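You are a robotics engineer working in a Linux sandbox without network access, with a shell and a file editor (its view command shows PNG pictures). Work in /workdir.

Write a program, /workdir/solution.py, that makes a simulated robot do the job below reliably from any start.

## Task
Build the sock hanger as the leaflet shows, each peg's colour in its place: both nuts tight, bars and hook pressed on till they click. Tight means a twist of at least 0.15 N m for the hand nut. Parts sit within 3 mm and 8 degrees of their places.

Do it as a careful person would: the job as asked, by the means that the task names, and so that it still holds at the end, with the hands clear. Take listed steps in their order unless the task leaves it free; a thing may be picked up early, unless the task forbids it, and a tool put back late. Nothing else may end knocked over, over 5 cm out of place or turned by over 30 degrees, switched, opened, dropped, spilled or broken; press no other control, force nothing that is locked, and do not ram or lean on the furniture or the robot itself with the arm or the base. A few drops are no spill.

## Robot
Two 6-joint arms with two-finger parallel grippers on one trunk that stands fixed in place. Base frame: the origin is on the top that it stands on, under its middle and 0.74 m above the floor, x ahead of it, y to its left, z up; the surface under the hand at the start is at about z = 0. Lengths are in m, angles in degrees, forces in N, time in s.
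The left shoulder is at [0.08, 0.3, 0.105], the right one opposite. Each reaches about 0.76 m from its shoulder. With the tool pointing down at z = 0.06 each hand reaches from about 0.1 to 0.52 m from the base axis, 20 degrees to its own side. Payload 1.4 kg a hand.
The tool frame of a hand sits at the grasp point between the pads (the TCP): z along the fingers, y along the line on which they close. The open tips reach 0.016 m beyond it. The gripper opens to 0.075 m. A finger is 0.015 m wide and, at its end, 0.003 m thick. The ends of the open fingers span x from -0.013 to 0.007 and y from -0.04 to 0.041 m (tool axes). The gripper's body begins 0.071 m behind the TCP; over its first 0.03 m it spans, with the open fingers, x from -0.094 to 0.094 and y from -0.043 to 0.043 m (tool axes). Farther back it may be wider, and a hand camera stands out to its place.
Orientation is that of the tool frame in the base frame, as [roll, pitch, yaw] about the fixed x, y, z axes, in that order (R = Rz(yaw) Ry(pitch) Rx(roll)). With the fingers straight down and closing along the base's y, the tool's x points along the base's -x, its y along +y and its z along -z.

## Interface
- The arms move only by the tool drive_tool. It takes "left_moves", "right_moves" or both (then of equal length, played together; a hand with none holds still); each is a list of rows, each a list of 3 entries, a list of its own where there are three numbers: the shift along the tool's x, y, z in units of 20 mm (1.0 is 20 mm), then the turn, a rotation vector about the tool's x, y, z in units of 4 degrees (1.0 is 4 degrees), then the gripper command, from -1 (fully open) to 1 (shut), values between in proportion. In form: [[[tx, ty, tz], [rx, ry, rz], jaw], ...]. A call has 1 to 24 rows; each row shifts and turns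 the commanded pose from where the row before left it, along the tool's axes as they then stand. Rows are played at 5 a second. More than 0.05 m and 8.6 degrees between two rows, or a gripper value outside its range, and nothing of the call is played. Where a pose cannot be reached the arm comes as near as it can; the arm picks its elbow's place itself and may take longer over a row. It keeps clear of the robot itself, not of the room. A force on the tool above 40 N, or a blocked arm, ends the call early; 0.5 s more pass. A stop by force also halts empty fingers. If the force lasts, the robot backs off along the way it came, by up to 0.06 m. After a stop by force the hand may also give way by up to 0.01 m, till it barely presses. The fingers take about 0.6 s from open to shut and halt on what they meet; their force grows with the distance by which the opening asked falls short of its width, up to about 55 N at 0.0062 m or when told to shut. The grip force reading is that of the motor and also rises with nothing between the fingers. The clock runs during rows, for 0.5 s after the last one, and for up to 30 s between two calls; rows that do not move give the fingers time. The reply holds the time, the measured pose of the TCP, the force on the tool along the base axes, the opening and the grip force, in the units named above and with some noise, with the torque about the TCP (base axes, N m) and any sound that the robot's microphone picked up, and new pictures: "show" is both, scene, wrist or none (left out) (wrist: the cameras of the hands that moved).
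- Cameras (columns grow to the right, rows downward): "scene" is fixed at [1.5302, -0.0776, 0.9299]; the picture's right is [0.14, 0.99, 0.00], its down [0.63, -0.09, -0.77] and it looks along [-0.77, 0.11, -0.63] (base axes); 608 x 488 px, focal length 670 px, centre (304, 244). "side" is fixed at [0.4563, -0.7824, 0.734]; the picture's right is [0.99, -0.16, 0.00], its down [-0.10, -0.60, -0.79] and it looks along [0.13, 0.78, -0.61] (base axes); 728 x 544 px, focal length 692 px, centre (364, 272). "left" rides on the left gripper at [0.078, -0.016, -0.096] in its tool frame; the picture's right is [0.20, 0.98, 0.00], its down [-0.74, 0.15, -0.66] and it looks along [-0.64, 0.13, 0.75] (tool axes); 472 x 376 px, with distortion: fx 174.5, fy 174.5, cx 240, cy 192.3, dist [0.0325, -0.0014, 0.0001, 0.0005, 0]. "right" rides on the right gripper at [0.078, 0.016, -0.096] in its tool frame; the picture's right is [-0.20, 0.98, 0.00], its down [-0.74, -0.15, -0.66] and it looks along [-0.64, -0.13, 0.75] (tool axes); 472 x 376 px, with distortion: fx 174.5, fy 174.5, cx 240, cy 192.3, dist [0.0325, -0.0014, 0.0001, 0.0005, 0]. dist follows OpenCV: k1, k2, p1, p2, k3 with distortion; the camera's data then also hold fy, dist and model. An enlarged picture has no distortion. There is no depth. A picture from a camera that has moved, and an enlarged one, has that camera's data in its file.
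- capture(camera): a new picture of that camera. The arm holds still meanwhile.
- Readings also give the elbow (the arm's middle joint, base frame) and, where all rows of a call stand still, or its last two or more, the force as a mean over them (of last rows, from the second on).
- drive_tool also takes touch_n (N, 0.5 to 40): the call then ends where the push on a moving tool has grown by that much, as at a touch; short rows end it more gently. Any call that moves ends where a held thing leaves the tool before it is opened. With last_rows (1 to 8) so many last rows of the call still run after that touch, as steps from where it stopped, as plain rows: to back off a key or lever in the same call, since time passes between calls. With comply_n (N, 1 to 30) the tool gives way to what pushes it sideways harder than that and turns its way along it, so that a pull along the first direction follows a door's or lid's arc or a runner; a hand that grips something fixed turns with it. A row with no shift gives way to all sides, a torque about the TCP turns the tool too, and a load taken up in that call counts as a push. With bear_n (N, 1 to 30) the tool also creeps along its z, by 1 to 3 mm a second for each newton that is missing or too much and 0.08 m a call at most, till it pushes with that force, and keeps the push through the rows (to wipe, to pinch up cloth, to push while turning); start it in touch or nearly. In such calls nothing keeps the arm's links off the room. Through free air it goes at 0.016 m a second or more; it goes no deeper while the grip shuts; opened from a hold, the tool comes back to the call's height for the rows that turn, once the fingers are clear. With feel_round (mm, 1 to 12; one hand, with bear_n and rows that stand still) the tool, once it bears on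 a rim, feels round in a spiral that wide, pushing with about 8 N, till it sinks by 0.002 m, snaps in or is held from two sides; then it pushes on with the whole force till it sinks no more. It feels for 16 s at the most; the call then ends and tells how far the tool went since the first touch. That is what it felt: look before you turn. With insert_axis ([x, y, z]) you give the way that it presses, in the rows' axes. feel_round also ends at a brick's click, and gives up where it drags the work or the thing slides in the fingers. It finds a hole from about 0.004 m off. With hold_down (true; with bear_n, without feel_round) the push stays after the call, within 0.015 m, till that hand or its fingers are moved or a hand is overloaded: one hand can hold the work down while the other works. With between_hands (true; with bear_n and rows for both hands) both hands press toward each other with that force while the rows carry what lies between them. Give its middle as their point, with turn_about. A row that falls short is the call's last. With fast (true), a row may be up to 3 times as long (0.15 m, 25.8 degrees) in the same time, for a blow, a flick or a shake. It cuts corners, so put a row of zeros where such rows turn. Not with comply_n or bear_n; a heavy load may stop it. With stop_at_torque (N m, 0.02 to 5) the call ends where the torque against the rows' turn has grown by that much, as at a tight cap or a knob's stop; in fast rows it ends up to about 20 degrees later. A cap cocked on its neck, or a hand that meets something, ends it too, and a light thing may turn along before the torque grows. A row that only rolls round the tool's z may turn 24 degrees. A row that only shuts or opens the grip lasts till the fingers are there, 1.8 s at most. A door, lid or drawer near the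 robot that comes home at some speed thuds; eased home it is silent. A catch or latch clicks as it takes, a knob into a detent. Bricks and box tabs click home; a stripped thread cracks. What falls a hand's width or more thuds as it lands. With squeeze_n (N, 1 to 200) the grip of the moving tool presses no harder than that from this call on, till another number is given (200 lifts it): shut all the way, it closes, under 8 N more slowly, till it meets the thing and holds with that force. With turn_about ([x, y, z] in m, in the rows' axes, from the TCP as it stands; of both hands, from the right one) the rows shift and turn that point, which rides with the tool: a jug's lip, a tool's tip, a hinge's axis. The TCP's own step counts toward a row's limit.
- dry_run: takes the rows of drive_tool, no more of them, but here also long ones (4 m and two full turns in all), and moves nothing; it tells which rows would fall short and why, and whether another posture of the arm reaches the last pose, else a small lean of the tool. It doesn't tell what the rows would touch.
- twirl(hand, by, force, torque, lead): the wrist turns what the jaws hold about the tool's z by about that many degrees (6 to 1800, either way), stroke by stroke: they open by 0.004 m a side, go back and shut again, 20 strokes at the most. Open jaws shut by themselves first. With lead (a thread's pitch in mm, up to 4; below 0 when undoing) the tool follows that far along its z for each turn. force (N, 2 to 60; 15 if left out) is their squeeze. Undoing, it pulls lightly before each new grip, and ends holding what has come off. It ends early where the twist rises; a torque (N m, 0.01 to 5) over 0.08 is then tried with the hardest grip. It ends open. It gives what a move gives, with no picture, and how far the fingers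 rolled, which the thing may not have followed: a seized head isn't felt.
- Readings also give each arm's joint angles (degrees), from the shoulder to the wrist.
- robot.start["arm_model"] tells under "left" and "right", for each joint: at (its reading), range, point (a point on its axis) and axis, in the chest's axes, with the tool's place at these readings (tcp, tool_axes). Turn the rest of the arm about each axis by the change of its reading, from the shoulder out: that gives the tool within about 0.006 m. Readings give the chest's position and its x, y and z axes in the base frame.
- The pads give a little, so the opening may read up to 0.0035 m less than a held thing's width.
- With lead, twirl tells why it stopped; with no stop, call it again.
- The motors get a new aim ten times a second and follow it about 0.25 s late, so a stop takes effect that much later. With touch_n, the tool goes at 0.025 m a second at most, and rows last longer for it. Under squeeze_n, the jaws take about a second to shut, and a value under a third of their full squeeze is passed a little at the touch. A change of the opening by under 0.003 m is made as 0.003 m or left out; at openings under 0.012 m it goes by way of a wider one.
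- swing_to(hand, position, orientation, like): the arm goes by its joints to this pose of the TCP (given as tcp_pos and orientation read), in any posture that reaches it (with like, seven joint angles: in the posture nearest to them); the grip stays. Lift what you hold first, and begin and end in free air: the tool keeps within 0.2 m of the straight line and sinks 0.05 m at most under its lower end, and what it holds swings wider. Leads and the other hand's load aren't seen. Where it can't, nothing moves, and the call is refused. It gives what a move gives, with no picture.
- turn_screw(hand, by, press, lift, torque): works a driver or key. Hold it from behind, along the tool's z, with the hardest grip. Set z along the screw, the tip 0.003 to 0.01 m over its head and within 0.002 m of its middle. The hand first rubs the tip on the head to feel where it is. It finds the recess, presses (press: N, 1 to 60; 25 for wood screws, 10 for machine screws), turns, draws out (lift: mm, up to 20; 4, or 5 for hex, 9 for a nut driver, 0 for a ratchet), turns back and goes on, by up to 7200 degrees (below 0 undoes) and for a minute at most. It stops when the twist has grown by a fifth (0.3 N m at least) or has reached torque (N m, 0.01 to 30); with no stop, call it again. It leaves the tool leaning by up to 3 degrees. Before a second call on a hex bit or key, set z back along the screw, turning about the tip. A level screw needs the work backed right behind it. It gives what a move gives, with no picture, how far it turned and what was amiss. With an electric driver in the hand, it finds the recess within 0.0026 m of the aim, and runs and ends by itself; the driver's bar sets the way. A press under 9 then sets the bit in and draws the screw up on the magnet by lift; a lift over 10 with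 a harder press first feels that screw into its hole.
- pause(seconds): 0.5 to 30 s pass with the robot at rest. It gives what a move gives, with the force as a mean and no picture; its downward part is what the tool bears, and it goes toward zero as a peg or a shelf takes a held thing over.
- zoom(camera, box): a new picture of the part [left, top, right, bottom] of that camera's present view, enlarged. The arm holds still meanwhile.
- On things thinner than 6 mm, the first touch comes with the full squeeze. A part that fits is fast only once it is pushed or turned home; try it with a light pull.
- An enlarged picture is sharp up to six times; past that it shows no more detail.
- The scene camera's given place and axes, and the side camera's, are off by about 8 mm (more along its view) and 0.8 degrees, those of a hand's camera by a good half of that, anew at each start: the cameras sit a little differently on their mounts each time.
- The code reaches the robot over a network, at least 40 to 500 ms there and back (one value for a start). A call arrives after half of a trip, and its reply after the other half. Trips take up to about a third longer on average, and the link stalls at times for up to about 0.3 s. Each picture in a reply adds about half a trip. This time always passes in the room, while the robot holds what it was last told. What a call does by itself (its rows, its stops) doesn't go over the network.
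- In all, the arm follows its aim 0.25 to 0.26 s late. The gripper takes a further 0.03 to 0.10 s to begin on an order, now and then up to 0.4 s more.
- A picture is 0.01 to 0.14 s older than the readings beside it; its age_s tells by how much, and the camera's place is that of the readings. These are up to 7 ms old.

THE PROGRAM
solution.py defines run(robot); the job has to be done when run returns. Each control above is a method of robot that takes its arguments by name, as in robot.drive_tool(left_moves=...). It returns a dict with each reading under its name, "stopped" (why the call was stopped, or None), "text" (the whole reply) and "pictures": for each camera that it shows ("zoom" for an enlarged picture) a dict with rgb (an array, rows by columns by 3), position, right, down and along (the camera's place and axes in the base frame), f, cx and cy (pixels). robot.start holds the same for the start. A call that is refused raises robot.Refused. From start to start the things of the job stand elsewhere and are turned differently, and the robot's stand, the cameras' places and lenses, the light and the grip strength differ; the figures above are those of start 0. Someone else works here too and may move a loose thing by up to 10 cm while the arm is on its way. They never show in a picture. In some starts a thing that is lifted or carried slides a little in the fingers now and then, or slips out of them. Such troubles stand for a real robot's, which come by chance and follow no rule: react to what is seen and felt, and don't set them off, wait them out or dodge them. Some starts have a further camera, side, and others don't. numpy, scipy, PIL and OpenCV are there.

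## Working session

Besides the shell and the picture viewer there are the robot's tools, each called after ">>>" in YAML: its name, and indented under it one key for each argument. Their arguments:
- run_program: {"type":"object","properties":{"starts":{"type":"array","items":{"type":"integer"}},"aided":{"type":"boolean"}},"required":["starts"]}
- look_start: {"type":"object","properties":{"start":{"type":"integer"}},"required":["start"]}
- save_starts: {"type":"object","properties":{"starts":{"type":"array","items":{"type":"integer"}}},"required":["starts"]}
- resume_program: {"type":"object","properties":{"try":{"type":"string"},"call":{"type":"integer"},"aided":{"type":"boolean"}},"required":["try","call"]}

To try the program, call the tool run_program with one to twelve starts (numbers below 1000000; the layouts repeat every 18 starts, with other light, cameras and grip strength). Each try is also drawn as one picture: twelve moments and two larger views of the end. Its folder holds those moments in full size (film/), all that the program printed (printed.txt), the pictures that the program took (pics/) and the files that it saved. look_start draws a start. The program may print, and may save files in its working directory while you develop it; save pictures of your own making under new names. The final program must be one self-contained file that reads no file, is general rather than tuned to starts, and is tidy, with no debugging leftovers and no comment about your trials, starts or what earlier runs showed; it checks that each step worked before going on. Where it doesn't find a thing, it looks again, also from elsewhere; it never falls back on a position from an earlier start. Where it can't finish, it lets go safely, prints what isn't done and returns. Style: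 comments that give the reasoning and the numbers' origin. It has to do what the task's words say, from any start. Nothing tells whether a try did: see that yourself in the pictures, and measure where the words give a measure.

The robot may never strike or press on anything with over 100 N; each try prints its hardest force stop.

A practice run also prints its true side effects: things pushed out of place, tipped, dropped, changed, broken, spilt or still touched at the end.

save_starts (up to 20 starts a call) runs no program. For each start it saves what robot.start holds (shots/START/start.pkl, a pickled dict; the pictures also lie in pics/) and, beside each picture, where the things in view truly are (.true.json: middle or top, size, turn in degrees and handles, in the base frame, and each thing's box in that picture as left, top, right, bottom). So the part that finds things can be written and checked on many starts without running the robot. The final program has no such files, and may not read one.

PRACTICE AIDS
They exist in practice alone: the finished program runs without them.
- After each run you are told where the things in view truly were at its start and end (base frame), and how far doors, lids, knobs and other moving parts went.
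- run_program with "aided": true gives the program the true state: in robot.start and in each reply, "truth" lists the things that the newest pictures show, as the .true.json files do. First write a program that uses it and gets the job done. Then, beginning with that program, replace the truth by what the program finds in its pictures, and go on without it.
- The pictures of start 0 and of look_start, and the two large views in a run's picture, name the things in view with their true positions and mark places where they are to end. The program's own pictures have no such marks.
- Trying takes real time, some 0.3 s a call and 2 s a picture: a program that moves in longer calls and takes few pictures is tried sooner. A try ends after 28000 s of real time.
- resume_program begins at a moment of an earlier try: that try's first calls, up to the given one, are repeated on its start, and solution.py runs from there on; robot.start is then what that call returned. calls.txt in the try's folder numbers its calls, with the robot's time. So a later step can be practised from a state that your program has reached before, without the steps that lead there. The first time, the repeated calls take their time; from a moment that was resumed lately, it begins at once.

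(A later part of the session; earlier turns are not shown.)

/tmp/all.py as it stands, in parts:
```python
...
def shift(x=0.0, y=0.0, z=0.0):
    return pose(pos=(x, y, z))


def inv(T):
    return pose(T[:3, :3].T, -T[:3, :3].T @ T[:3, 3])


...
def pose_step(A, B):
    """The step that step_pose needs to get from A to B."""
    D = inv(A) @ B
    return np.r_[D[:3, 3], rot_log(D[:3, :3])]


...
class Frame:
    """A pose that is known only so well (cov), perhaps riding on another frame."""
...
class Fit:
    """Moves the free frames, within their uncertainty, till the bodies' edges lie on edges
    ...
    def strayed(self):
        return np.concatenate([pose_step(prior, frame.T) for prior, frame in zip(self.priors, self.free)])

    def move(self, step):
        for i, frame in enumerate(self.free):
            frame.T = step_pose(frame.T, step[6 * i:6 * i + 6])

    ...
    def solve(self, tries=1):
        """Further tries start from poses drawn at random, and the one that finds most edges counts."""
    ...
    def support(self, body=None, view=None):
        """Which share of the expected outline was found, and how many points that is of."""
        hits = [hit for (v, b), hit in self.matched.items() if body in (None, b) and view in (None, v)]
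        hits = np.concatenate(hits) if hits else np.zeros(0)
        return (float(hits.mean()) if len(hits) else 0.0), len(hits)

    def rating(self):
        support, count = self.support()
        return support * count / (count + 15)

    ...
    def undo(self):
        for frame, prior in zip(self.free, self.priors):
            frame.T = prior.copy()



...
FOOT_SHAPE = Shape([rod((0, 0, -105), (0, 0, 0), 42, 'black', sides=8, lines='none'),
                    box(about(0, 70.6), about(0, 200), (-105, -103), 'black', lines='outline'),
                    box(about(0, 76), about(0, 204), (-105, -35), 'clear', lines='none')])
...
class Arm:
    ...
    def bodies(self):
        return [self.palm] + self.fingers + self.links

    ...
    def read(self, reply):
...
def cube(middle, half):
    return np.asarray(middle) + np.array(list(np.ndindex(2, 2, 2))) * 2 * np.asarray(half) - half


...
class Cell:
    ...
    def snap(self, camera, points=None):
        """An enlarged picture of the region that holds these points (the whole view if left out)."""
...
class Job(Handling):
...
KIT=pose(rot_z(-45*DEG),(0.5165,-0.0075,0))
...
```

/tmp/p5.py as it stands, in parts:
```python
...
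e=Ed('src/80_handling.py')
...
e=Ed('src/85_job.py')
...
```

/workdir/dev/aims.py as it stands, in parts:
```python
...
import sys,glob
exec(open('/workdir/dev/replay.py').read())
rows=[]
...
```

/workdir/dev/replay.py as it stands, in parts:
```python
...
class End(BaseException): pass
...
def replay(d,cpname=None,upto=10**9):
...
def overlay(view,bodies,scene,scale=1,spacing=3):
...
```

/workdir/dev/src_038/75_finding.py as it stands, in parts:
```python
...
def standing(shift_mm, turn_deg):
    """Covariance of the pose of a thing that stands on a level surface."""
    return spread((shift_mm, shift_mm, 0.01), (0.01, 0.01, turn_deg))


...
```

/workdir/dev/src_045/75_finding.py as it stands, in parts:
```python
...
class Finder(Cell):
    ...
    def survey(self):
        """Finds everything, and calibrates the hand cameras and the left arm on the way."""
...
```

```bash
cd /workdir && export OMP_NUM_THREADS=1 OPENBLAS_NUM_THREADS=1 && cat > /tmp/b.py <<'E'
import sys,glob
exec(open('/workdir/dev/replay.py').read())
np.set_printoptions(precision=1,suppress=True,linewidth=200)
for d in sorted(glob.glob('runs/045_start*')):
    out=d[5:]
    for cp in ('ready','over'):
        c=replay(d,cp)
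        out+=f' | tray {(pose_step(KIT,c.tray.T)*MMD)[[0,1,2,5]]} L {c.arms[0].errors[:3]*1e3} R {c.arms[1].errors[:3]*1e3}'
    print(out)
E
python3 /tmp/b.py; sed -n 1,10p runs/045_start6/trace.txt | cut -c1-200;  sed -n 1,250p src/75_finding.py
```

```text
045_start0 | tray [-5.7  9.7  0.   1.1] L [-17.2   1.1   0. ] R [0. 0. 0.] | tray [-5.5  6.7  0.   0.6] L [-16.9   3.1  -2.8] R [21.   0.9 -0. ]
045_start1 | tray [ 1.7 -3.4  0.  -0.5] L [ 1.  -1.6  0.7] R [0. 0. 0.] | tray [-0.6 -6.1  0.  -1.1] L [ 6.7  3.2 -2. ] R [-31.4   0.6   2.2]
045_start11 | tray [ 2.1 -2.7 -0.  -0.4] L [ 3.8 -2.2  0. ] R [0. 0. 0.] | tray [ 1.8 -7.2 -0.  -1.1] L [ 5.8 -4.4  0.5] R [ 6.2 -0.6 -2.8]
045_start12 | tray [ 4.2  1.7 -0.   1.5] L [ -8.1 -14.    0.3] R [0. 0. 0.] | tray [ 4.9 -2.6 -0.   0.4] L [ -5.5 -12.7  -1.4] R [ 11.9 -11.2   2.6]
045_start15 | tray [ 1.2 -0.7  0.  -0.1] L [ 6.8  1.6 -0.3] R [0. 0. 0.] | tray [-0.9 -4.8 -0.  -0.7] L [ 6.4  1.9 -4. ] R [ 7.1 -1.7 -1.7]
045_start16 | tray [-3.8  0.   0.  -0. ] L [ 7.3 -0.9  0.3] R [0. 0. 0.] | tray [-6.  -3.2 -0.  -0.6] L [12.3  1.9 -6.2] R [ 4.3  0.6 -1.8]
045_start17 | tray [ 2.3 -2.6 -0.  -0.4] L [ 3.5 -5.7  0.6] R [0. 0. 0.] | tray [ 2.1 -5.1 -0.  -1.2] L [11.  -3.2 -3.8] R [ 5.3  6.8 -0.2]
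045_start3 | tray [ 0.6 -4.1 -0.  -0.5] L [-15.3  -2.7   1.1] R [0. 0. 0.] | tray [  0.8 -10.   -0.   -1.3] L [-14.7  -2.9  -2.6] R [ 8.3  7.5 -1. ]
045_start4 | tray [ 1.9 -3.7 -0.  -0.6] L [5.9 0.7 0.7] R [0. 0. 0.] | tray [-1.5 -6.9 -0.  -1. ] L [ 9.7  2.1 -1.8] R [-6.5  4.2 -0.2]
045_start6 | tray [ 48.7 -45.4   0.    0.1] L [ -8.2 -67.7  -0.6] R [0. 0. 0.] | tray [ 48.9 -50.3  -0.   -0.6] L [ -9.  -68.5  -1.1] R [  6.3 -66.9   2.6]
045_start7 | tray [-0.9 -1.4 -0.  -0.2] L [ 9.1 -3.6 -0.5] R [0. 0. 0.] | tray [-2.8 -4.3 -0.  -0.7] L [14.5 -2.7 -5.8] R [-3.6 -1.3 -1.9]
045_start8 | tray [-1.3 -2.5  0.  -0.4] L [ 5.9 -3.   0.3] R [0. 0. 0.] | tray [-2.6 -8.7  0.  -1.3] L [10.8  1.6 -6.8] R [16.4  7.4 -5.8]
[1 0s] fit 0 0.50/327 cam:13.1,0.9 tray:11.4,0.2(0.50/327) cpu0.1
[1 0s] fit 1 0.76/344 cam:6.6,0.4 tray:4.5,0.3(0.76/344) cpu0.0
[1 0s] fit 2 0.76/342 cam:6.3,0.4 tray:6.1,0.3(0.76/342) cpu0.0
[1 0s] fit 3 0.50/327 cam:12.8,0.9 tray:9.3,0.2(0.50/327) cpu0.0
[1 0s] tray scene 0.7631578947368421
[2 0s] fit 4 0.83/267 cam:4.3,0.4 tray:4.5,0.3(0.83/267) cpu0.1
[2 0s] fit 5 0.63/262 cam:4.4,0.3 tray:5.1,0.2(0.63/262) cpu0.0
[2 0s] fit 6 0.63/262 cam:4.3,0.3 tray:5.0,0.4(0.63/262) cpu0.0
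[2 0s] fit 7 0.83/267 cam:3.8,0.4 tray:4.4,0.5(0.83/267) cpu0.0
[2 0s] tray side 0.8277153558052435


# ---------------------------------------------------------------- finding things

def paint_distance(features, paint):
    """How unlike a paint each colour is, in standard deviations. Shade and sheen change the
    brightness and the saturation much, but the hue hardly at all."""
    nominal = PAINT_FEATURES[paint]
    vivid = np.linalg.norm(nominal[..., 1:], axis=-1)
    hue, off = unit(nominal[..., 1:]), features - nominal * (1, 0.8, 0.8)
    along = np.sum(off[..., 1:] * hue, -1)
    across = np.linalg.norm(off[..., 1:] - along[..., None] * hue, axis=-1)
    return np.sqrt((off[..., 0] / (0.11 + 0.28 * vivid)) ** 2 + (along / (0.05 + 0.18 * vivid)) ** 2 + (across / 0.05) ** 2)


class Clues:
    """A view at a third of its size, beside what the known things would look like in it."""

    def __init__(self, view, known=()):
        self.view, self.features = view, view.features(1.0)[1::3, 1::3]
        grid = np.stack(np.meshgrid(*(np.arange(1, size, 3) for size in view.size)), -1)
        self.rays = view.rays(grid.reshape(-1, 2))
        self.depth, self.paint = np.full(grid.shape[:2], np.inf), np.full(grid.shape[:2], -1)
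        self.explain(list(known) + view.shades)
        mat = self.paint == PAINTS.index('mat')
        if mat.mean() > 0.02:  # the mat is a neutral grey, so it shows the camera's colour cast
            self.features = self.features - np.median(self.features[mat] - PAINT_FEATURES[self.paint[mat]], 0) * np.float32([0, 1, 1])

    def explain(self, bodies):
        depth, paint = (hit.reshape(self.depth.shape) for hit in first_hits(bodies, self.view.eye.world()[:3, 3], self.rays))
        self.paint, self.depth = np.where(depth < self.depth, paint, self.paint), np.minimum(depth, self.depth)

    def seek(self, paint):
        """Rates each pixel, from -1 to 1, for showing this paint rather than what is known to be there."""
        paint = PAINTS.index(paint)
        known = np.where(self.paint < 0, 2.5, np.minimum(paint_distance(self.features, self.paint), 3))
        for ground in ('mat', 'table'):  # these shine, so they are compared with themselves, as a whole and nearby
            mask = self.paint == PAINTS.index(ground)
            if mask.any():
                blur = self.view.f / 3 * 0.02 / np.median(self.depth[mask])
                near = cv2.GaussianBlur(np.dstack([self.features, mask]) * mask[..., None], (0, 0), blur)[mask]
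                usual = np.array(np.broadcast_arrays(np.median(self.features[mask], 0), near[:, :3] / near[:, 3:]))
                known[mask] = np.minimum(np.linalg.norm(self.features[mask] - usual, axis=2).min(0) / 0.07, 3)
        self.rating = np.clip(np.maximum(known, 1.2) - np.maximum(paint_distance(self.features, paint), 1.2), -0.4, 1)
        alike = cv2.dilate((self.paint == paint).astype(np.uint8), np.ones((3, 3))) > 0
        self.rating[alike] = np.minimum(self.rating[alike], 0)
        wide = cv2.GaussianBlur(self.rating, (0, 0), self.view.f / 3 * 0.025 / np.median(self.depth[self.paint >= 0]))
        self.rating -= np.clip(2 * wide - 0.3, 0, np.maximum(self.rating, 0))  # no part is as big as a table or an arm

    def rate(self, points):
        """The rating at each point, or 0 where it can't be seen."""
        local = apply(inv(self.view.eye.world()), points).astype(np.float32)
        at = np.floor((self.view.centre + 0.5 + self.view.f * local[..., :2] / np.maximum(local[..., 2:], 0.01)) / 3).astype(int)
        inside = np.all((at >= 0) & (at < self.rating.shape[::-1]), -1)
        column, row = np.moveaxis(at * inside[..., None], -1, 0)
        return self.rating[row, column] * (inside & (np.linalg.norm(local, axis=-1) < self.depth[row, column] + 4 * MM))


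def merits(clues, Ts, points, weights=1.0):
    """How well the views agree with a thing's points, for each of a batch of its poses."""
    out = []
    for batch in np.array_split(Ts, len(Ts) // 4000 + 1):
        placed = points @ batch[:, :3, :3].transpose(0, 2, 1) + batch[:, None, :3, 3]
        out.append(sum(clue.rate(placed) for clue in clues))
    return np.mean(np.concatenate(out) * weights, 1)


def likeness(clues, Ts, name):
    """The merits of poses of a part. Its lit side tells most: in the shade, grey is as dark as the mat."""
    points, normals = CORES[name]
    lit = np.clip(Ts[:, 2, :3] @ normals.T + 0.25, 0, 1)
    return merits(clues, Ts, points, lit / lit.mean(1, keepdims=True))


def apart(places, merit, distance, most):
    """Indices of the best places, no two of them close together."""
    picks, left = [], np.argsort(-merit)
    while len(left) and len(picks) < most:
        picks.append(left[0])
        left = left[np.linalg.norm(places[left] - places[left[0]], axis=1) > distance]
    return picks


def core_points(shape, count=120):
    """Points just under the surface of a shape, and the way out from each."""
    points = np.random.default_rng(0).uniform(shape.low, shape.high, (40000, 3))
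    points = points[np.abs(shape.gap(points) + 1.2 * MM) < 0.7 * MM][:count]
    return points, unit(shape.gap(points[:, None] + 2.5 * MM * np.eye(3)) - shape.gap(points[:, None] - 2.5 * MM * np.eye(3)))


def patch(x, y, counts):
    """Points (m) of a grid over a level oblong (mm), and points 15 mm outside its rim."""
    xs, ys = (np.linspace(low + 15, high - 15, count) for (low, high), count in zip((x, y), counts))
    inside = [(a, b, 0) for a in xs for b in ys]
    outside = [(a, b, 0) for a in xs for b in (y[0] - 15, y[1] + 15)] + [(a, b, 0) for a in (x[0] - 15, x[1] + 15) for b in ys]
    return np.array(inside + outside) * MM, np.r_[np.ones(len(inside)), -np.ones(len(outside))]


def bar_marks():
    """Patches on each long face of a bar, at the hub and at the eyes: the face's normal, nine points of the
    patch and then six on the shank beside it, and whether the patch is a hole."""
    for normal, y in itertools.product(turns(1, np.arange(4) * 90 * DEG)[:, :, 2], (-BAR_EYE, 0, BAR_EYE)):
        flank, across = abs(normal[0]) > 0.5, np.cross(normal, (0, 1, 0))
        depth, shank = ((9.85 if y else 8.5), 6.45) if flank else (BEAM / 2, BEAM / 2)
        rows = [(depth, y + k * (4 if y else 2)) for k in (-1, 0, 1)] + [(shank, 0.72 * y + k * (3 if y else 16)) for k in (-1, 1)]
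        points = [out * normal + (0, along, BEAM / 2) + k * across for out, along in rows for k in (-2, 0, 2)]
        yield normal, np.array(points) * MM, not flank and (y != 0 or normal[2] < 0)


BAR_MARKS = list(bar_marks())
PAGE = LEAFLET_BOARD @ pose(rot_z(math.pi) @ rot_x(90 * DEG))  # x to the reader's right, y up the page
SEATS = {'spine': [shift(z=SPINE_TOP * MM)],
         **dict.fromkeys(COLOURS, [shift(x * MM, k * RACK_PITCH * MM, RACK_TOP * MM) for x in RACK_ROWS for k in range(-2, 3)])}
KIT_LIST = ['spine'] + 4 * ['blue'] + 4 * ['yellow'] + 2 * ['red'] + 4 * ['bar'] + 2 * ['nut'] + ['post', 'hook']
RESTS = np.array([np.eye(3), rot_x(math.pi), rot_x(90 * DEG), rot_x(-90 * DEG), rot_y(90 * DEG), rot_y(-90 * DEG)])
CELL = 3 * MM
CELLS = np.stack(np.meshgrid(np.arange(-0.5, 0.47, CELL), np.arange(-0.36, 0.19, CELL), [0.0], indexing='ij'), -1)[:, :, 0]
ON_MAT = np.all(np.abs(CELLS[..., :2]) < (0.37, 0.128), -1)
UNKNOWN_SHAPE = Shape([box(about(0, 740), about(0, 255), (0, SPINE_TOP + STUD_HEIGHT), 'clear', lines='none')])
# Postures with the hand off the tray and over the bare table, against which the black fingers show well.
ASIDE = {'left': [np.array([swing, -20, 95, 72, 0, 0]) * DEG for swing in (60, 40)],
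         'right': [np.array([-40, -25, 75, pitch, yaw, 0]) * DEG for pitch, yaw in ((76, 0), (60, -15), (60, 15))]}
CORES = {name: core_points(SHAPES[name]) for name in KIT_LIST}
EYES = [[(x, BAR_EYE), (x, -BAR_EYE), (-x, BAR_EYE), (-x, -BAR_EYE)] for x in TENONS[::-1]] + [[(SPINE_EYE, 0), (-SPINE_EYE, 0)]]
PLAN_MIDDLE, PLAN_SCALE = np.array([100.8, 44.6]), 0.364
PART_PAINTS = {'spine': 'white', 'bar': 'teal', 'nut': 'orange', 'post': 'grey', 'hook': 'white', **{c: c for c in COLOURS}}


def spine_doubt(part=None):
    """The spine has little play in its cradle, but the weight of one peg rolls it by up to 6 degrees."""
    if part is not None and part.name in COLOURS:
        return spread((0.5, 0.7, 0.7), (2.5, 0.15, 0.1))
    return spread((0.5, 0.3, 0.4), (0.4, 0.15, 0.1))


class Finder(Cell):
    def named(self, name, parent):
        return [thing for thing in self.things if thing.name == name and thing.parent is parent]

    # --- looking

    def sight(self, camera, part):
        """How many points of a part's outline a fixed camera would show, enlarged."""
        width, height = 6 * camera.size
        picture = {'rgb': np.broadcast_to(0, (height, width, 3)), 'f': 6 * camera.f, 'cx': width / 2, 'cy': height / 2}
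        return Outline(View(picture, camera.frame), part, self.scene(), 6).plain.sum()

    def look(self, arm, region, free=(), witness=None, cameras=1, pressed=False, attempts=4):
        """Fits the hand and the free things to its camera's view of a region, and to the views of
        the fixed cameras that show most of the `witness`: the one lacks depth, the others detail."""
        fixed = [] if witness is None else sorted(self.fixed, key=lambda camera: -self.sight(camera, witness))[:cameras]
        steady = [] if pressed else self.kit()
        bodies = [thing for thing in self.things if thing in steady or set(thing.chain()) & set(free)]
        shots = [(camera, np.r_[region, apply(witness.world(), witness.shape.corners)]) for camera in fixed]
        return self.fit([(arm.camera, region)] + shots, list(free), bodies, attempts)

    def lookout(self, arm, point, earlier=()):
        """A pose of the hand, well clear of things, from which its camera sees a point past the
        fingers; if it can be, from another side than from the `earlier` places."""
        outward = math.atan2(*(point - arm.kin.base)[1::-1])
        best, others = (-math.inf, None), [body for body in self.scene() if body not in arm.bodies()]
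        for turn, tilt, distance in itertools.product((0, -30, 30, -60, 60), (0, 15, 30, 45, 60), (0.25, 0.33, 0.42, 0.55)):
            rot = pointing(outward + turn * DEG, tilt * DEG)
            sight = rot @ rot_y(-17 * DEG)[:, 2]  # the middle of what the hand leaves free of the picture
            place = point - distance * sight
            T = pose(rot, place - rot @ arm.camera.frame.T[:3, 3])
            joints = arm.joints(T)[None]
            if arm.kin.margin(joints) < 8 * DEG:
                continue
            hidden = first_hits(others, place, unit(cube(point, 0.015) - place))[0] < distance - 0.04
            again = sum(max(0, sight @ unit(point - other)) ** 12 for other in earlier)
            merit = -8 * distance - abs(turn) / 100 - 4 * hidden.mean() - 4 * again
            if merit > best[0] and self.gaps(arm, joints, 0.03, self.other(arm).bodies(), reach=0.04).min() > 0.035:
                best = (merit, T)
        return best

    # --- the tray and the leaflet

    def standing_places(self, clues, face, size, counts, most):
        """The likeliest poses of a big thing that stands on the table within the arms' reach and
        turns an oblong face to the camera."""
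        points, weights = patch(*size, counts)
        points, clues = apply(face, points), [clues]
        x, y, yaw = np.reshape(np.meshgrid(np.arange(0.1, 0.8, 0.03), np.arange(-0.6, 0.7, 0.03), np.arange(0, 360, 8) * DEG), (3, -1))
        Ts = poses(turns(2, yaw), np.c_[x, y, 0 * x])
        Ts = Ts[np.sum((Ts @ face)[:, :3, 2] * unit(clues[0].view.eye.T[:3, 3] - Ts[:, :3, 3]), 1) > 0.15]
        for size in (1, 0.6, 0.3):
            best = Ts[np.argsort(-merits(clues, Ts, points, weights))[:300]]
            jitter = self.random.standard_normal((15, 300, 3)) * size
            Ts = (best @ poses(turns(2, jitter[..., 2] * 3 * DEG), jitter * (0.012, 0.012, 0))).reshape(-1, 4, 4)
        ends = np.c_[Ts[:, :2, 3], 0.2 * Ts[:, :2, 0]]
        return Ts[apart(ends, merits(clues, Ts, points, weights), 0.02, most)]

    def find_tray(self, camera):
        """The mat is a dark oblong on the light table; the holders on it tell its ends apart."""
        clues = Clues(self.snap(camera))
        clues.rating = np.clip((np.percentile(clues.features[..., 0], 85) - 0.22 - clues.features[..., 0]) / 0.1, -1, 1)
        tray, told, best = Frame(np.eye(4), standing(10, 1.5), None, SHAPES['tray'], 'tray'), camera.frame.T, (0.45, None)
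        for T in self.standing_places(clues, np.eye(4), (about(0, 740), about(0, 255)), (10, 4), 2):
            for turn in (0, math.pi):
                tray.T = T @ pose(rot_z(turn))
                support = Fit([clues.view], [tray], self.scene() + [tray], [camera.frame, tray]).solve().support()[0]
                best = best_of([best, (support, tray.T, camera.frame.T)])
                camera.frame.T = told
        say('tray', camera.name, best[0])
        return None if best[1] is None else best[1:]

    def find_leaflet(self, guesses=()):
        """The page is light and has print all over it. From behind, it is found only near one of the guesses."""
        clues = [Clues(self.snap(camera), self.stand) for camera in self.fixed]
        for clue in clues:
            light = clue.view.features(0.6)[..., 0]
            paper = cv2.morphologyEx(light, cv2.MORPH_CLOSE, np.ones((7, 7)))
            near = clue.view.f * 0.02 / np.linalg.norm(clue.view.eye.T[:3, 3] - self.tray.T[:3, 3])
            ink = cv2.GaussianBlur(((paper - light > 0.06) & (paper > np.percentile(light, 85) - 0.15)).astype(np.float32), (0, 0), near)
            clue.rating = np.clip(np.minimum((paper - np.percentile(light, 85) + 0.2) / 0.08, ink / 0.04 - 1), -1, 1)[1::3, 1::3]
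        leaflet, best = Frame(np.eye(4), standing(15, 4), None, SHAPES['leaflet'], 'leaflet'), (0.55, None)
        pages = [self.standing_places(clue, PAGE, (about(0, LEAFLET_WIDTH), (0, LEAFLET_SLOPE)), (7, 5), 10) for clue in clues]
        for leaflet.T in itertools.chain(guesses, *pages):
            support, count = Fit([clue.view for clue in clues], [leaflet], self.scene() + [leaflet], [leaflet]).solve().support()
            best = best_of([best, (support * min(1, count / 100), leaflet.T)])
        say('leaflet', best[0])
        return best[1]

    def pin_to_robot(self):
        """The fixed cameras' places are told to some 2 cm. The arms' feet, whose places are
        exact, show by how much they, and with them the tray, have to be shifted."""
        robot = Frame(shift(*self.tray.T[:2, 3]), standing(20, 0.8))
        feet = [Frame(inv(robot.T) @ arm.foot.T, None, robot, FOOT_SHAPE) for arm in self.arms]
        scene = self.things + feet + [body for arm in self.arms for body in arm.bodies()]
        for camera in self.fixed:
            view = self.snap(camera, cube(self.arms[0].foot.T[:3, 3] * (1, 1, 0), (0.09, 0.15, 0.02)))
            fit = Fit([view], feet, scene, [robot]).solve(24)
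            say('pin', *fit.support(), fit.strayed() * MMD)
            if fit.support()[0] > 0.42:  # the feet show a good half of their outline; a wrong fit finds a third
                break
            fit.undo()
        for frame in [self.tray, self.leaflet] + [camera.frame for camera in self.fixed]:
            frame.T = fit.priors[0] @ inv(robot.T) @ frame.T

    def read_colours(self, camera):
        """The pegs' colours for each group of eyes, from the leaflet's view from above."""
        spots = [apply(self.leaflet.T @ PAGE, [(np.array(eye) * PLAN_SCALE + PLAN_MIDDLE + (dx, dy)).tolist() + [0]
                                               for eye in eyes for dx in (-1, 1) for dy in (-2, 2)] * np.full(3, MM))
                 for eyes in EYES]
        view = self.snap(camera, np.concatenate([cube(spot, 0.02) for spot in np.concatenate(spots)]))
        seen = [cv2.remap(view.features(0.8), view.pixels(points)[None].astype(np.float32), None, cv2.INTER_LINEAR) for points in spots]
        unlike = {order: [np.median(paint_distance(features, PAINTS.index(paint))) for features, paint in zip(seen, order)]
                  for order in itertools.permutations(COLOURS)}
        best, second = sorted(unlike, key=lambda order: sum(unlike[order]))[:2]
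```

```bash
cd /workdir && grep -h -H " pin " runs/04[45]_*/trace.txt | cut -c6-120 | sed 's/trace.txt://' | awk '{$1=$1};1' | cut -c1-100; sed -n 250,345p src/75_finding.py
```

```text
044_start0/[5 0s] pin 0.6984126984126984 63 [ -4.99 -15.92 -0. -0. -0. -1.48]
044_start1/[5 0s] pin 0.6363636363636364 66 [21.43 9.13 -0. 0. -0. 0.35]
044_start10/[5 0s] pin 0.5882352941176471 102 [-19.5 19.64 -0. -0. -0. -0.12]
044_start13/[5 0s] pin 0.7525773195876289 97 [ 4.47 7.19 -0. -0. -0. 0.68]
044_start14/[5 0s] pin 0.6170212765957447 94 [ 1.5 16.89 -0. -0. -0. 0.15]
044_start15/[5 0s] pin 0.6808510638297872 94 [ -6.87 -12.14 -0. -0. -0. 1.12]
044_start17/[5 0s] pin 0.6526315789473685 95 [-4.06 17.39 -0. -0. -0. 0.09]
044_start2/[5 0s] pin 0.6865671641791045 67 [ -1.74 -11.98 -0. -0. -0. -1.54]
044_start3/[5 0s] pin 0.6421052631578947 95 [-6.63 -5.62 -0. -0. -0. 0.98]
044_start5/[5 0s] pin 0.6568627450980392 102 [-13.14 6.53 -0. -0. -0. 0.05]
044_start8/[5 0s] pin 0.5816326530612245 98 [-5.11 -3.61 -0. -0. -0. 0.54]
044_start9/[5 0s] pin 0.7777777777777778 90 [-23.68 10.31 -0. -0. -0. 0.56]
045_start0/[5 0s] pin 0.7301587301587301 63 [ -5.68 -14.72 -0. -0. -0. -1.53]
045_start1/[5 0s] pin 0.6363636363636364 66 [20.62 8.51 -0. 0. -0. 0.41]
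045_start11/[5 0s] pin 0.6442307692307693 104 [-4.97 10.16 -0. -0. -0. -0.04]
045_start12/[5 0s] pin 0.5774647887323944 71 [-13.96 -6.35 -0. -0. -0. -1.13]
045_start15/[5 0s] pin 0.7065217391304348 92 [ -7.48 -15.84 -0. -0. -0. 1.13]
045_start16/[5 0s] pin 0.5 104 [12.68 -7.37 -0. -0. -0. -0.06]
045_start17/[5 0s] pin 0.6421052631578947 95 [-3.83 16.23 -0. -0. -0. 0.15]
045_start3/[5 0s] pin 0.6105263157894737 95 [-6.24 -5.04 -0. -0. -0. 1.03]
045_start4/[5 0s] pin 0.6206896551724138 58 [ 1.12 21.73 -0. -0. -0. -0.85]
045_start6/[5 0s] pin 0.5892857142857143 56 [-8.96 74.76 0. 0. -0. -0.2 ]
045_start7/[5 0s] pin 0.5050505050505051 99 [-10.16 6.86 -0. -0. -0. 0.49]
045_start8/[5 0s] pin 0.5816326530612245 98 [-5.11 -3.61 -0. -0. -0. 0.54]
        best, second = sorted(unlike, key=lambda order: sum(unlike[order]))[:2]
        say('colours', best, np.array(unlike[best]), np.array(unlike[second]))
        return best if max(unlike[best]) < 3.5 and sum(unlike[second]) > sum(unlike[best]) + 3 else None

    # --- the parts

    def relief(self):
        """The height of what a part could lie on, over the cells of the tray's surroundings:
        once for all known things, and once without the high ones, under which a part can roll."""
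        above = apply(self.tray.T, 100 * UP)
        rays = unit(apply(self.tray.T, CELLS.reshape(-1, 3)) - above)
        top = np.maximum(above[2] + rays[:, 2] * first_hits(self.things, above, rays)[0], 0).reshape(CELLS.shape[:2])
        return np.array([top, np.where(top > 0.04, MAT_TOP * MM, top)])

    def guesses(self, name, clues, area, rests):
        """Likely poses of a loose part in an area of the cells. Poses are drawn at random round the
        spots where the views agree on its colour, let down on what lies there, and the fittest breed."""
        shape, relief, to_tray, out = SHAPES[name], self.relief(), inv(self.tray.T), []

        def dropped(Ts, layer):
            skin = apply(to_tray, SKINS[name] @ Ts[:, :3, :3].transpose(0, 2, 1) + Ts[:, None, :3, 3])
            cell = np.clip(np.rint((skin - CELLS[0, 0])[..., :2] / CELL).astype(int), 0, np.array(CELLS.shape[:2]) - 1)
            Ts[:, 2, 3] += np.max(relief[layer, cell[..., 0], cell[..., 1]] - skin[..., 2], 1) + shape.r.max()
            return Ts

        def drawn(seed, count):
            rot = turns(2, self.random.uniform(0, 2 * math.pi, count)) @ self.random.choice(rests, count)
            at_seed = np.einsum('nij,nj->ni', rot, self.random.choice(CORES[name][0], count))
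            return dropped(poses(rot, spots[seed] - at_seed + self.random.normal(0, 3 * MM, (count, 3))), layers[seed])

        heights = np.arange(6 * MM, max(shape.high[2] - shape.low[2], 0.02), 0.01)
        some = area & np.all(np.indices(area.shape) % 2, 0)
        spots = CELLS[some] + UP * (relief[:, None, some, None] + heights[:, None, None])
        layers, spots = np.repeat((0, 1), spots[0].size // 3), apply(self.tray.T, spots.reshape(-1, 3))
        merit = merits(clues, poses(np.eye(3), spots), cube(np.zeros(3), 3 * MM)[[0, 3, 5, 6]]) + 0.01 * layers
        seeds = apart(spots, merit, 0.02, 30)
        promise = np.array([likeness(clues, drawn(seed, 250), name).max() for seed in seeds])
        for seed in np.array(seeds)[apart(spots[seeds], promise, max(0.025, 0.5 * shape.radius), 5)]:
            Ts = drawn(seed, 1500)
            for size in 0.7 ** np.arange(6):
                best = Ts[np.argsort(-likeness(clues, Ts, name))[:40]]
                steps = self.random.normal(0, size * 4 * MM, (8, 40, 3))
                rot = turns(2, 2 * steps[..., 2] / shape.radius) @ best[:, :3, :3]
                young = poses(rot, best[:, :3, 3] + (best[:, :3, :3] - rot) @ shape.middle + steps)
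                Ts = np.r_[best, dropped(young.reshape(-1, 4, 4), layers[seed])]
                if size > 0.6:
                    out += list(Ts[apart(Ts[:, :3, :3].reshape(-1, 9), likeness(clues, Ts, name), 1.5, 3)[1:]])
            out.append(Ts[np.argmax(likeness(clues, Ts, name))])
        return np.reshape(out, (-1, 4, 4))

    def proof(self, part, clues):
        """Fits a part to the views' edges, and rates it by these and by its colour."""
        fit = Fit([clue.view for clue in clues], [part], self.things + self.stand + [part], [part]).solve()
        return fit.rating() + 0.3 * min(1.0, likeness(clues, part.T[None], part.name)[0])

    def likeliest(self, name, clues, near=np.zeros(3), reach=math.inf, enough=0.85, seats=()):
        """The rating and pose of the part of this kind that the views show best among what is not yet known.
        A true pose rates about 1 and a false one about 0.5. Of poses that fit about as well, the plainest
        wins: in a seat, upright, level, askew."""
        for clue in clues:
            clue.seek(PART_PAINTS[name])
        part, found = Frame(np.eye(4), spread(0.4, 0.5), None, SHAPES[name], name), [(0.0, None)]
        seats = np.array(list(seats) + [self.tray.T @ seat for seat in SEATS.get(name, ())])
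        if len(seats):
            part.T = seat = seats[np.argmax(likeness(clues, seats, name))]
            rating = self.proof(part, clues)
            found.append((rating + 0.15 * (rating > 0.65), seat))
        around = np.linalg.norm(apply(self.tray.T, CELLS)[..., :2] - near[:2], axis=2) < reach
        turn = 3 * MM / part.shape.radius / DEG
        for area, upright in itertools.product((around & ON_MAT, around & ~ON_MAT), (True, False)):
            if area.sum() < 20 or best_of(found)[0] > enough:
                continue
            Ts, level = self.guesses(name, clues, area, RESTS[:1] if upright else RESTS[1:]), []
            for part.T in Ts[np.argsort(-likeness(clues, Ts, name))[:10]]:
                axes = block_diag(part.T[:3, :3], part.T[:3, :3])
                part.cov = axes.T @ standing(2.5, turn) @ axes
                level.append((self.proof(part, clues) + 0.06 + 0.06 * upright, part.T))
            found += level
            part.cov = spread(2.5, 1.5 * turn)
            for _, part.T in sorted(level, key=lambda entry: -entry[0])[:4 * (best_of(found)[0] < enough)]:
                found.append((self.proof(part, clues), part.T))
        say('locate', name, round(best_of(found)[0], 2), None if len(found) == 1 else pose_step(self.tray.world(), best_of(found)[1]) * MMD)
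        return best_of(found)

    def hole_merit(self, bar, view):
        """How well a view bears out a bar's holes, which differ from the faces round them by 0.2 or more."""
        merit, T, eye = 0.0, bar.world(), view.eye.world()[:3, 3]
        others = [body for body in self.scene() + view.shades if body is not bar]
        for normal, points, holed in BAR_MARKS:
            sight, pixels = apply(T, points) - eye, view.pixels(apply(T, points))
            facing = -unit(sight[4]) @ T[:3, :3] @ normal
            if facing > 0.3 and np.all((pixels > 0) & (pixels < view.size)) and np.all(first_hits(others, eye, unit(sight))[0] > np.linalg.norm(sight, axis=1)):
                seen = cv2.remap(view.features(0.9), pixels[None].astype(np.float32), None, cv2.INTER_LINEAR)[0]
                contrast = np.median(np.linalg.norm(seen[:9] - np.median(seen[9:], 0), axis=1))
                HM.append((holed, round(facing, 2), round(float(contrast), 2)))
                merit += facing * min(contrast / 0.11 - 1, 1) * (1 if holed else -1)
```

```bash
cd /workdir && export OMP_NUM_THREADS=1 OPENBLAS_NUM_THREADS=1 && sed -n 345,490p src/75_finding.py | grep -v "^$" | sed -n 8,140p; cat > /tmp/b.py <<'E'
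import sys,glob,io
exec(open('/workdir/dev/replay.py').read())
np.set_printoptions(precision=1,suppress=True,linewidth=200)
ims=[]
def pin(self):
    robot = Frame(shift(*self.tray.T[:2, 3]), standing(20, 0.8))
    feet = [Frame(inv(robot.T) @ arm.foot.T, None, robot, FOOT_SHAPE) for arm in self.arms]
    scene = self.things + feet + [body for arm in self.arms for body in arm.bodies()]
    view = self.snap(self.fixed[0], cube(self.arms[0].foot.T[:3, 3] * (1, 1, 0), (0.09, 0.15, 0.02)))
    fit = Fit([view], feet, scene, [robot]); res=[]
    ims.append(overlay(view,feet,scene))
    for k in range(24):
        fit.undo()
        if k: fit.move(np.linalg.cholesky(fit.prior_cov) @ fit.random.standard_normal(6))
        fit.solve(1); res.append((round(fit.rating(),2),fit.support()[1],tuple((fit.strayed()*MMD)[[0,1,5]].round().tolist()),robot.T))
    res.sort(key=lambda e:-e[0]); sys.__stdout__.write(RUN+' '+str([r[:3] for r in res[:9]])+'\n')
    robot.T=res[0][3]; ims.append(overlay(view,feet,scene))
    raise End()
Job.pin_to_robot=pin
for RUN in ('045_start6','045_start16','045_start7','045_start4'):
    c=replay(RUN)
    try:
        with contextlib.redirect_stdout(io.StringIO()): c.survey()
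    except End: pass
cv2.imwrite('view/m71.png',np.vstack([np.hstack(ims[i:i+4]) for i in (0,4)]))
E
python3 /tmp/b.py
```

```text
            bar.T, bar.cov = first @ middle @ pose(rot_y(quarter * 90 * DEG)) @ inv(middle), spread(1.5, (0.7, 3, 0.7))
            edges = Fit(views, [bar], self.scene() + [bar], [bar]).solve().rating()
            merit = sum(self.hole_merit(bar, view) for view in views) + 6 * edges
            found.append((merit, bar.T) if quarter else (merit + 0.5 * (lean_of(first) < DEG), first))
        say('roll', np.array([merit for merit, _ in found]))
        bar.T = best_of(found)[1]
    def locate(self, name, clues, least, **limits):
        rating, T = self.likeliest(name, clues, **limits)
        if rating < least:
            return None
        part = self.add(name, inv(self.tray.T) @ T, self.tray)
        for clue in clues:
            clue.explain([part])
        return part
    def keepsake(self, view):
        """Clues from a view, which stay true when the arms move on."""
        view.eye = Frame(view.eye.world())
        view.shades = [Frame(body.world(), shape=body.shape) for arm in self.arms for body in arm.bodies()]
        return Clues(view, self.things + self.stand)
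    def fixed_clues(self, regions, free=()):
        clues = []
        for camera in self.fixed:
            fit = self.fit([(camera, region) for region in regions], list(free), self.kit())
            self.keep(fit)
            clues += [self.keepsake(view) for view in fit.views]
        return clues
    def hand_clues(self, arms, point, size, earlier=()):
        """Takes a hand to where it overlooks a point; what it sees of known things also calibrates it."""
        places = [clue.view.eye.T[:3, 3] for clue in earlier]
        _, T, arm = best_of([(*self.lookout(arm, point, places), arm) for arm in arms])
        if T is None:
            return []
        try:
            self.rest(self.other(arm))
            self.travel(arm, T, 0.03)
        except Trouble as trouble:
            print(trouble)
            return []
        fit = self.fit([(arm.camera, None), (arm.camera, cube(point, (size, size, 0.04)))], [], self.kit())
        self.keep(fit)
        return [self.keepsake(fit.views[1])]
    def find_furniture(self):
        """Finds the tray and the leaflet, and brings the fixed cameras into one frame with the tray."""
        seen = {camera: self.find_tray(camera) for camera in self.fixed}
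        seen = {camera: result for camera, result in seen.items() if result}
        if not seen:
            return False
        self.things, self.fixed = [], list(seen)
        self.tray = self.add('tray', seen[self.fixed[0]][0])
        for camera, (tray, eye) in seen.items():
            camera.frame.T, camera.frame.cov = self.tray.T @ inv(tray) @ eye, spread((3, 3, 8), 0.3)
        leaflet = self.find_leaflet()
        if leaflet is not None:
            self.leaflet = self.add('leaflet', leaflet)
        return leaflet is not None
    def survey(self):
        """Finds everything, and calibrates the hand cameras and the left arm on the way."""
        left, right = self.arms
        for posture in (left.joints(shift(z=0.04) @ left.hand.T), self.HOME['left'], None):
            if self.find_furniture():
                break
            if posture is None:
                raise Trouble('the tray and the leaflet are not both to be seen')
            self.travel(left, posture)
        self.pin_to_robot()
        # Till the parts are found, the arms keep out of the whole space that they could fill.
        self.stand.append(Frame(np.eye(4), None, self.tray, UNKNOWN_SHAPE))
        left.slide(shift(z=0.04) @ left.hand.T)
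        right.slide(shift(0, -0.01, 0.03) @ right.hand.T)
        for arm in (right, left):
            if not any(self.travel(arm, posture) or self.find_mount(arm) for posture in ASIDE[arm.side]):
                raise Trouble(f'the {arm.side} camera does not show its fingers')
        on_tray = lambda x: apply(self.tray.T, (x, 0, 0.04))
        clues = self.fixed_clues([apply(self.tray.T, cube((x, 0, 0.05), (0.2, 0.14, 0.05))) for x in (-0.2, 0.2)])
        missing = [name for name in KIT_LIST if name not in SEATS or not self.locate(name, clues, 0.85, reach=0)]
        for least, spots in ((0.85, (-0.3, 0.05)), (0.85, (-0.33,)), (0.82, (-0.1, -0.3)), (0.78, (0.2, -0.33))):
            for x in spots if missing else ():
                clues += self.hand_clues([left], on_tray(x), 0.13, clues)
            missing = [name for name in missing if not self.locate(name, clues, least)]
        self.stand.pop()
        if missing:
            raise Trouble('not found: ' + ', '.join(missing))
        self.spine = self.named('spine', self.tray)[0]
    def seek(self, part, seats):
        """Looks for a lost part in ever wider circles round where it last was."""
        clues, last = [], part.world()[:3, 3] * (1, 1, 0) + 0.05 * UP
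        for least, size in ((0.85, 0.14), (0.75, 0.14), (0.7, 0.25), (0.62, 0.45)):
            limits = dict(near=last, reach=1.4 * size, enough=1.1)
            self.spine.cov = spine_doubt(part)
            clues += self.fixed_clues([cube(last, (size, size, 0.05))], [self.spine])
            rating, T = self.likeliest(part.name, clues, seats=[base.world() @ T for base, T in seats], **limits)
            spot = (apply(T, part.shape.middle), part.shape.radius + 0.04) if rating > 0.65 else (last, size)
            clues += self.hand_clues(self.arms, *spot, clues)
            rating, T = self.likeliest(part.name, clues, seats=[base.world() @ T for base, T in seats], **limits)
            if rating > least:
                part.T, part.parent = inv(self.tray.T) @ T, self.tray
                if part.name == 'bar' and not any(np.allclose(T, base.world() @ seat) for base, seat in seats if base is self.spine):
                    self.tell_roll(part, [clue.view for clue in clues])
                return True
        return False
    def strays(self, things, region):
        """Those of the things that the fixed cameras don't show where they are thought to be."""
        views, out = [self.snap(camera, region) for camera in self.fixed], []
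        for thing in things:
            thing.cov = spread(1.5, 1.5)
            fit = Fit(views, [thing], self.scene(), [thing]).solve()
            fit.undo()
            out += [] if fit.shows(thing, 0.45) else [thing]
        say('strays', [thing.name for thing in out])
        return out
    def refind(self, part, seats):
        """Finds a part that has slipped or been moved, which may be in one of the seats (a base and a pose
        on it each), and then any loose neighbour that is no longer where it was."""
        self.things.remove(part)
        self.refit_tray()
        loose = [thing for thing in self.things if thing.parent is self.tray and thing is not self.spine]
        strays = self.strays(loose, cube(part.world()[:3, 3] * (1, 1, 0.4), (0.16, 0.16, 0.05)))
        self.things = [thing for thing in self.things if thing not in strays]
        self.missed = [thing for thing in [part] + strays if thing.parent is not ROOM]
        found = self.seek(part, seats)
        self.things.append(part)
        for thing in strays:
            self.seek(thing, [(thing.parent, thing.T)])
            self.things.append(thing)
        self.missed = []
        if not found:
            raise Trouble(f'the {part.name} is not to be found')
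045_start6 [(0.46, 56, (-9.0, 75.0, -0.0)), (0.45, 102, (-8.0, 9.0, 0.0)), (0.45, 102, (-8.0, 9.0, 0.0)), (0.45, 102, (-8.0, 9.0, 0.0)), (0.45, 102, (-8.0, 9.0, 0.0)), (0.45, 102, (-8.0, 9.0, 0.0)), (0.45, 102, (-8.0, 9.0, 0.0)), (0.45, 102, (-8.0, 9.0, 0.0)), (0.45, 102, (-8.0, 9.0, 0.0))]
045_start16 [(0.44, 104, (13.0, -7.0, -0.0)), (0.44, 104, (13.0, -7.0, -0.0)), (0.44, 104, (13.0, -7.0, -0.0)), (0.44, 104, (13.0, -7.0, -0.0)), (0.44, 104, (13.0, -7.0, -0.0)), (0.44, 104, (13.0, -7.0, -0.0)), (0.44, 104, (13.0, -7.0, -0.0)), (0.44, 104, (13.0, -7.0, -0.0)), (0.44, 104, (13.0, -7.0, -0.0))]
045_start7 [(0.44, 99, (-10.0, 7.0, 0.0)), (0.44, 99, (-10.0, 7.0, 0.0)), (0.44, 99, (-10.0, 7.0, 0.0)), (0.44, 99, (-10.0, 7.0, 0.0)), (0.44, 99, (-10.0, 7.0, 0.0)), (0.44, 99, (-10.0, 7.0, 0.0)), (0.44, 99, (-10.0, 7.0, 0.0)), (0.44, 99, (-10.0, 7.0, 0.0)), (0.44, 99, (-10.0, 7.0, 0.0))]
045_start4 [(0.49, 58, (1.0, 22.0, -1.0)), (0.49, 58, (1.0, 22.0, -1.0)), (0.49, 58, (1.0, 22.0, -1.0)), (0.49, 58, (1.0, 22.0, -1.0)), (0.49, 58, (1.0, 22.0, -1.0)), (0.49, 58, (1.0, 22.0, -1.0)), (0.49, 58, (1.0, 22.0, -1.0)), (0.49, 58, (1.0, 22.0, -1.0)), (0.49, 58, (1.0, 22.0, -1.0))]
```

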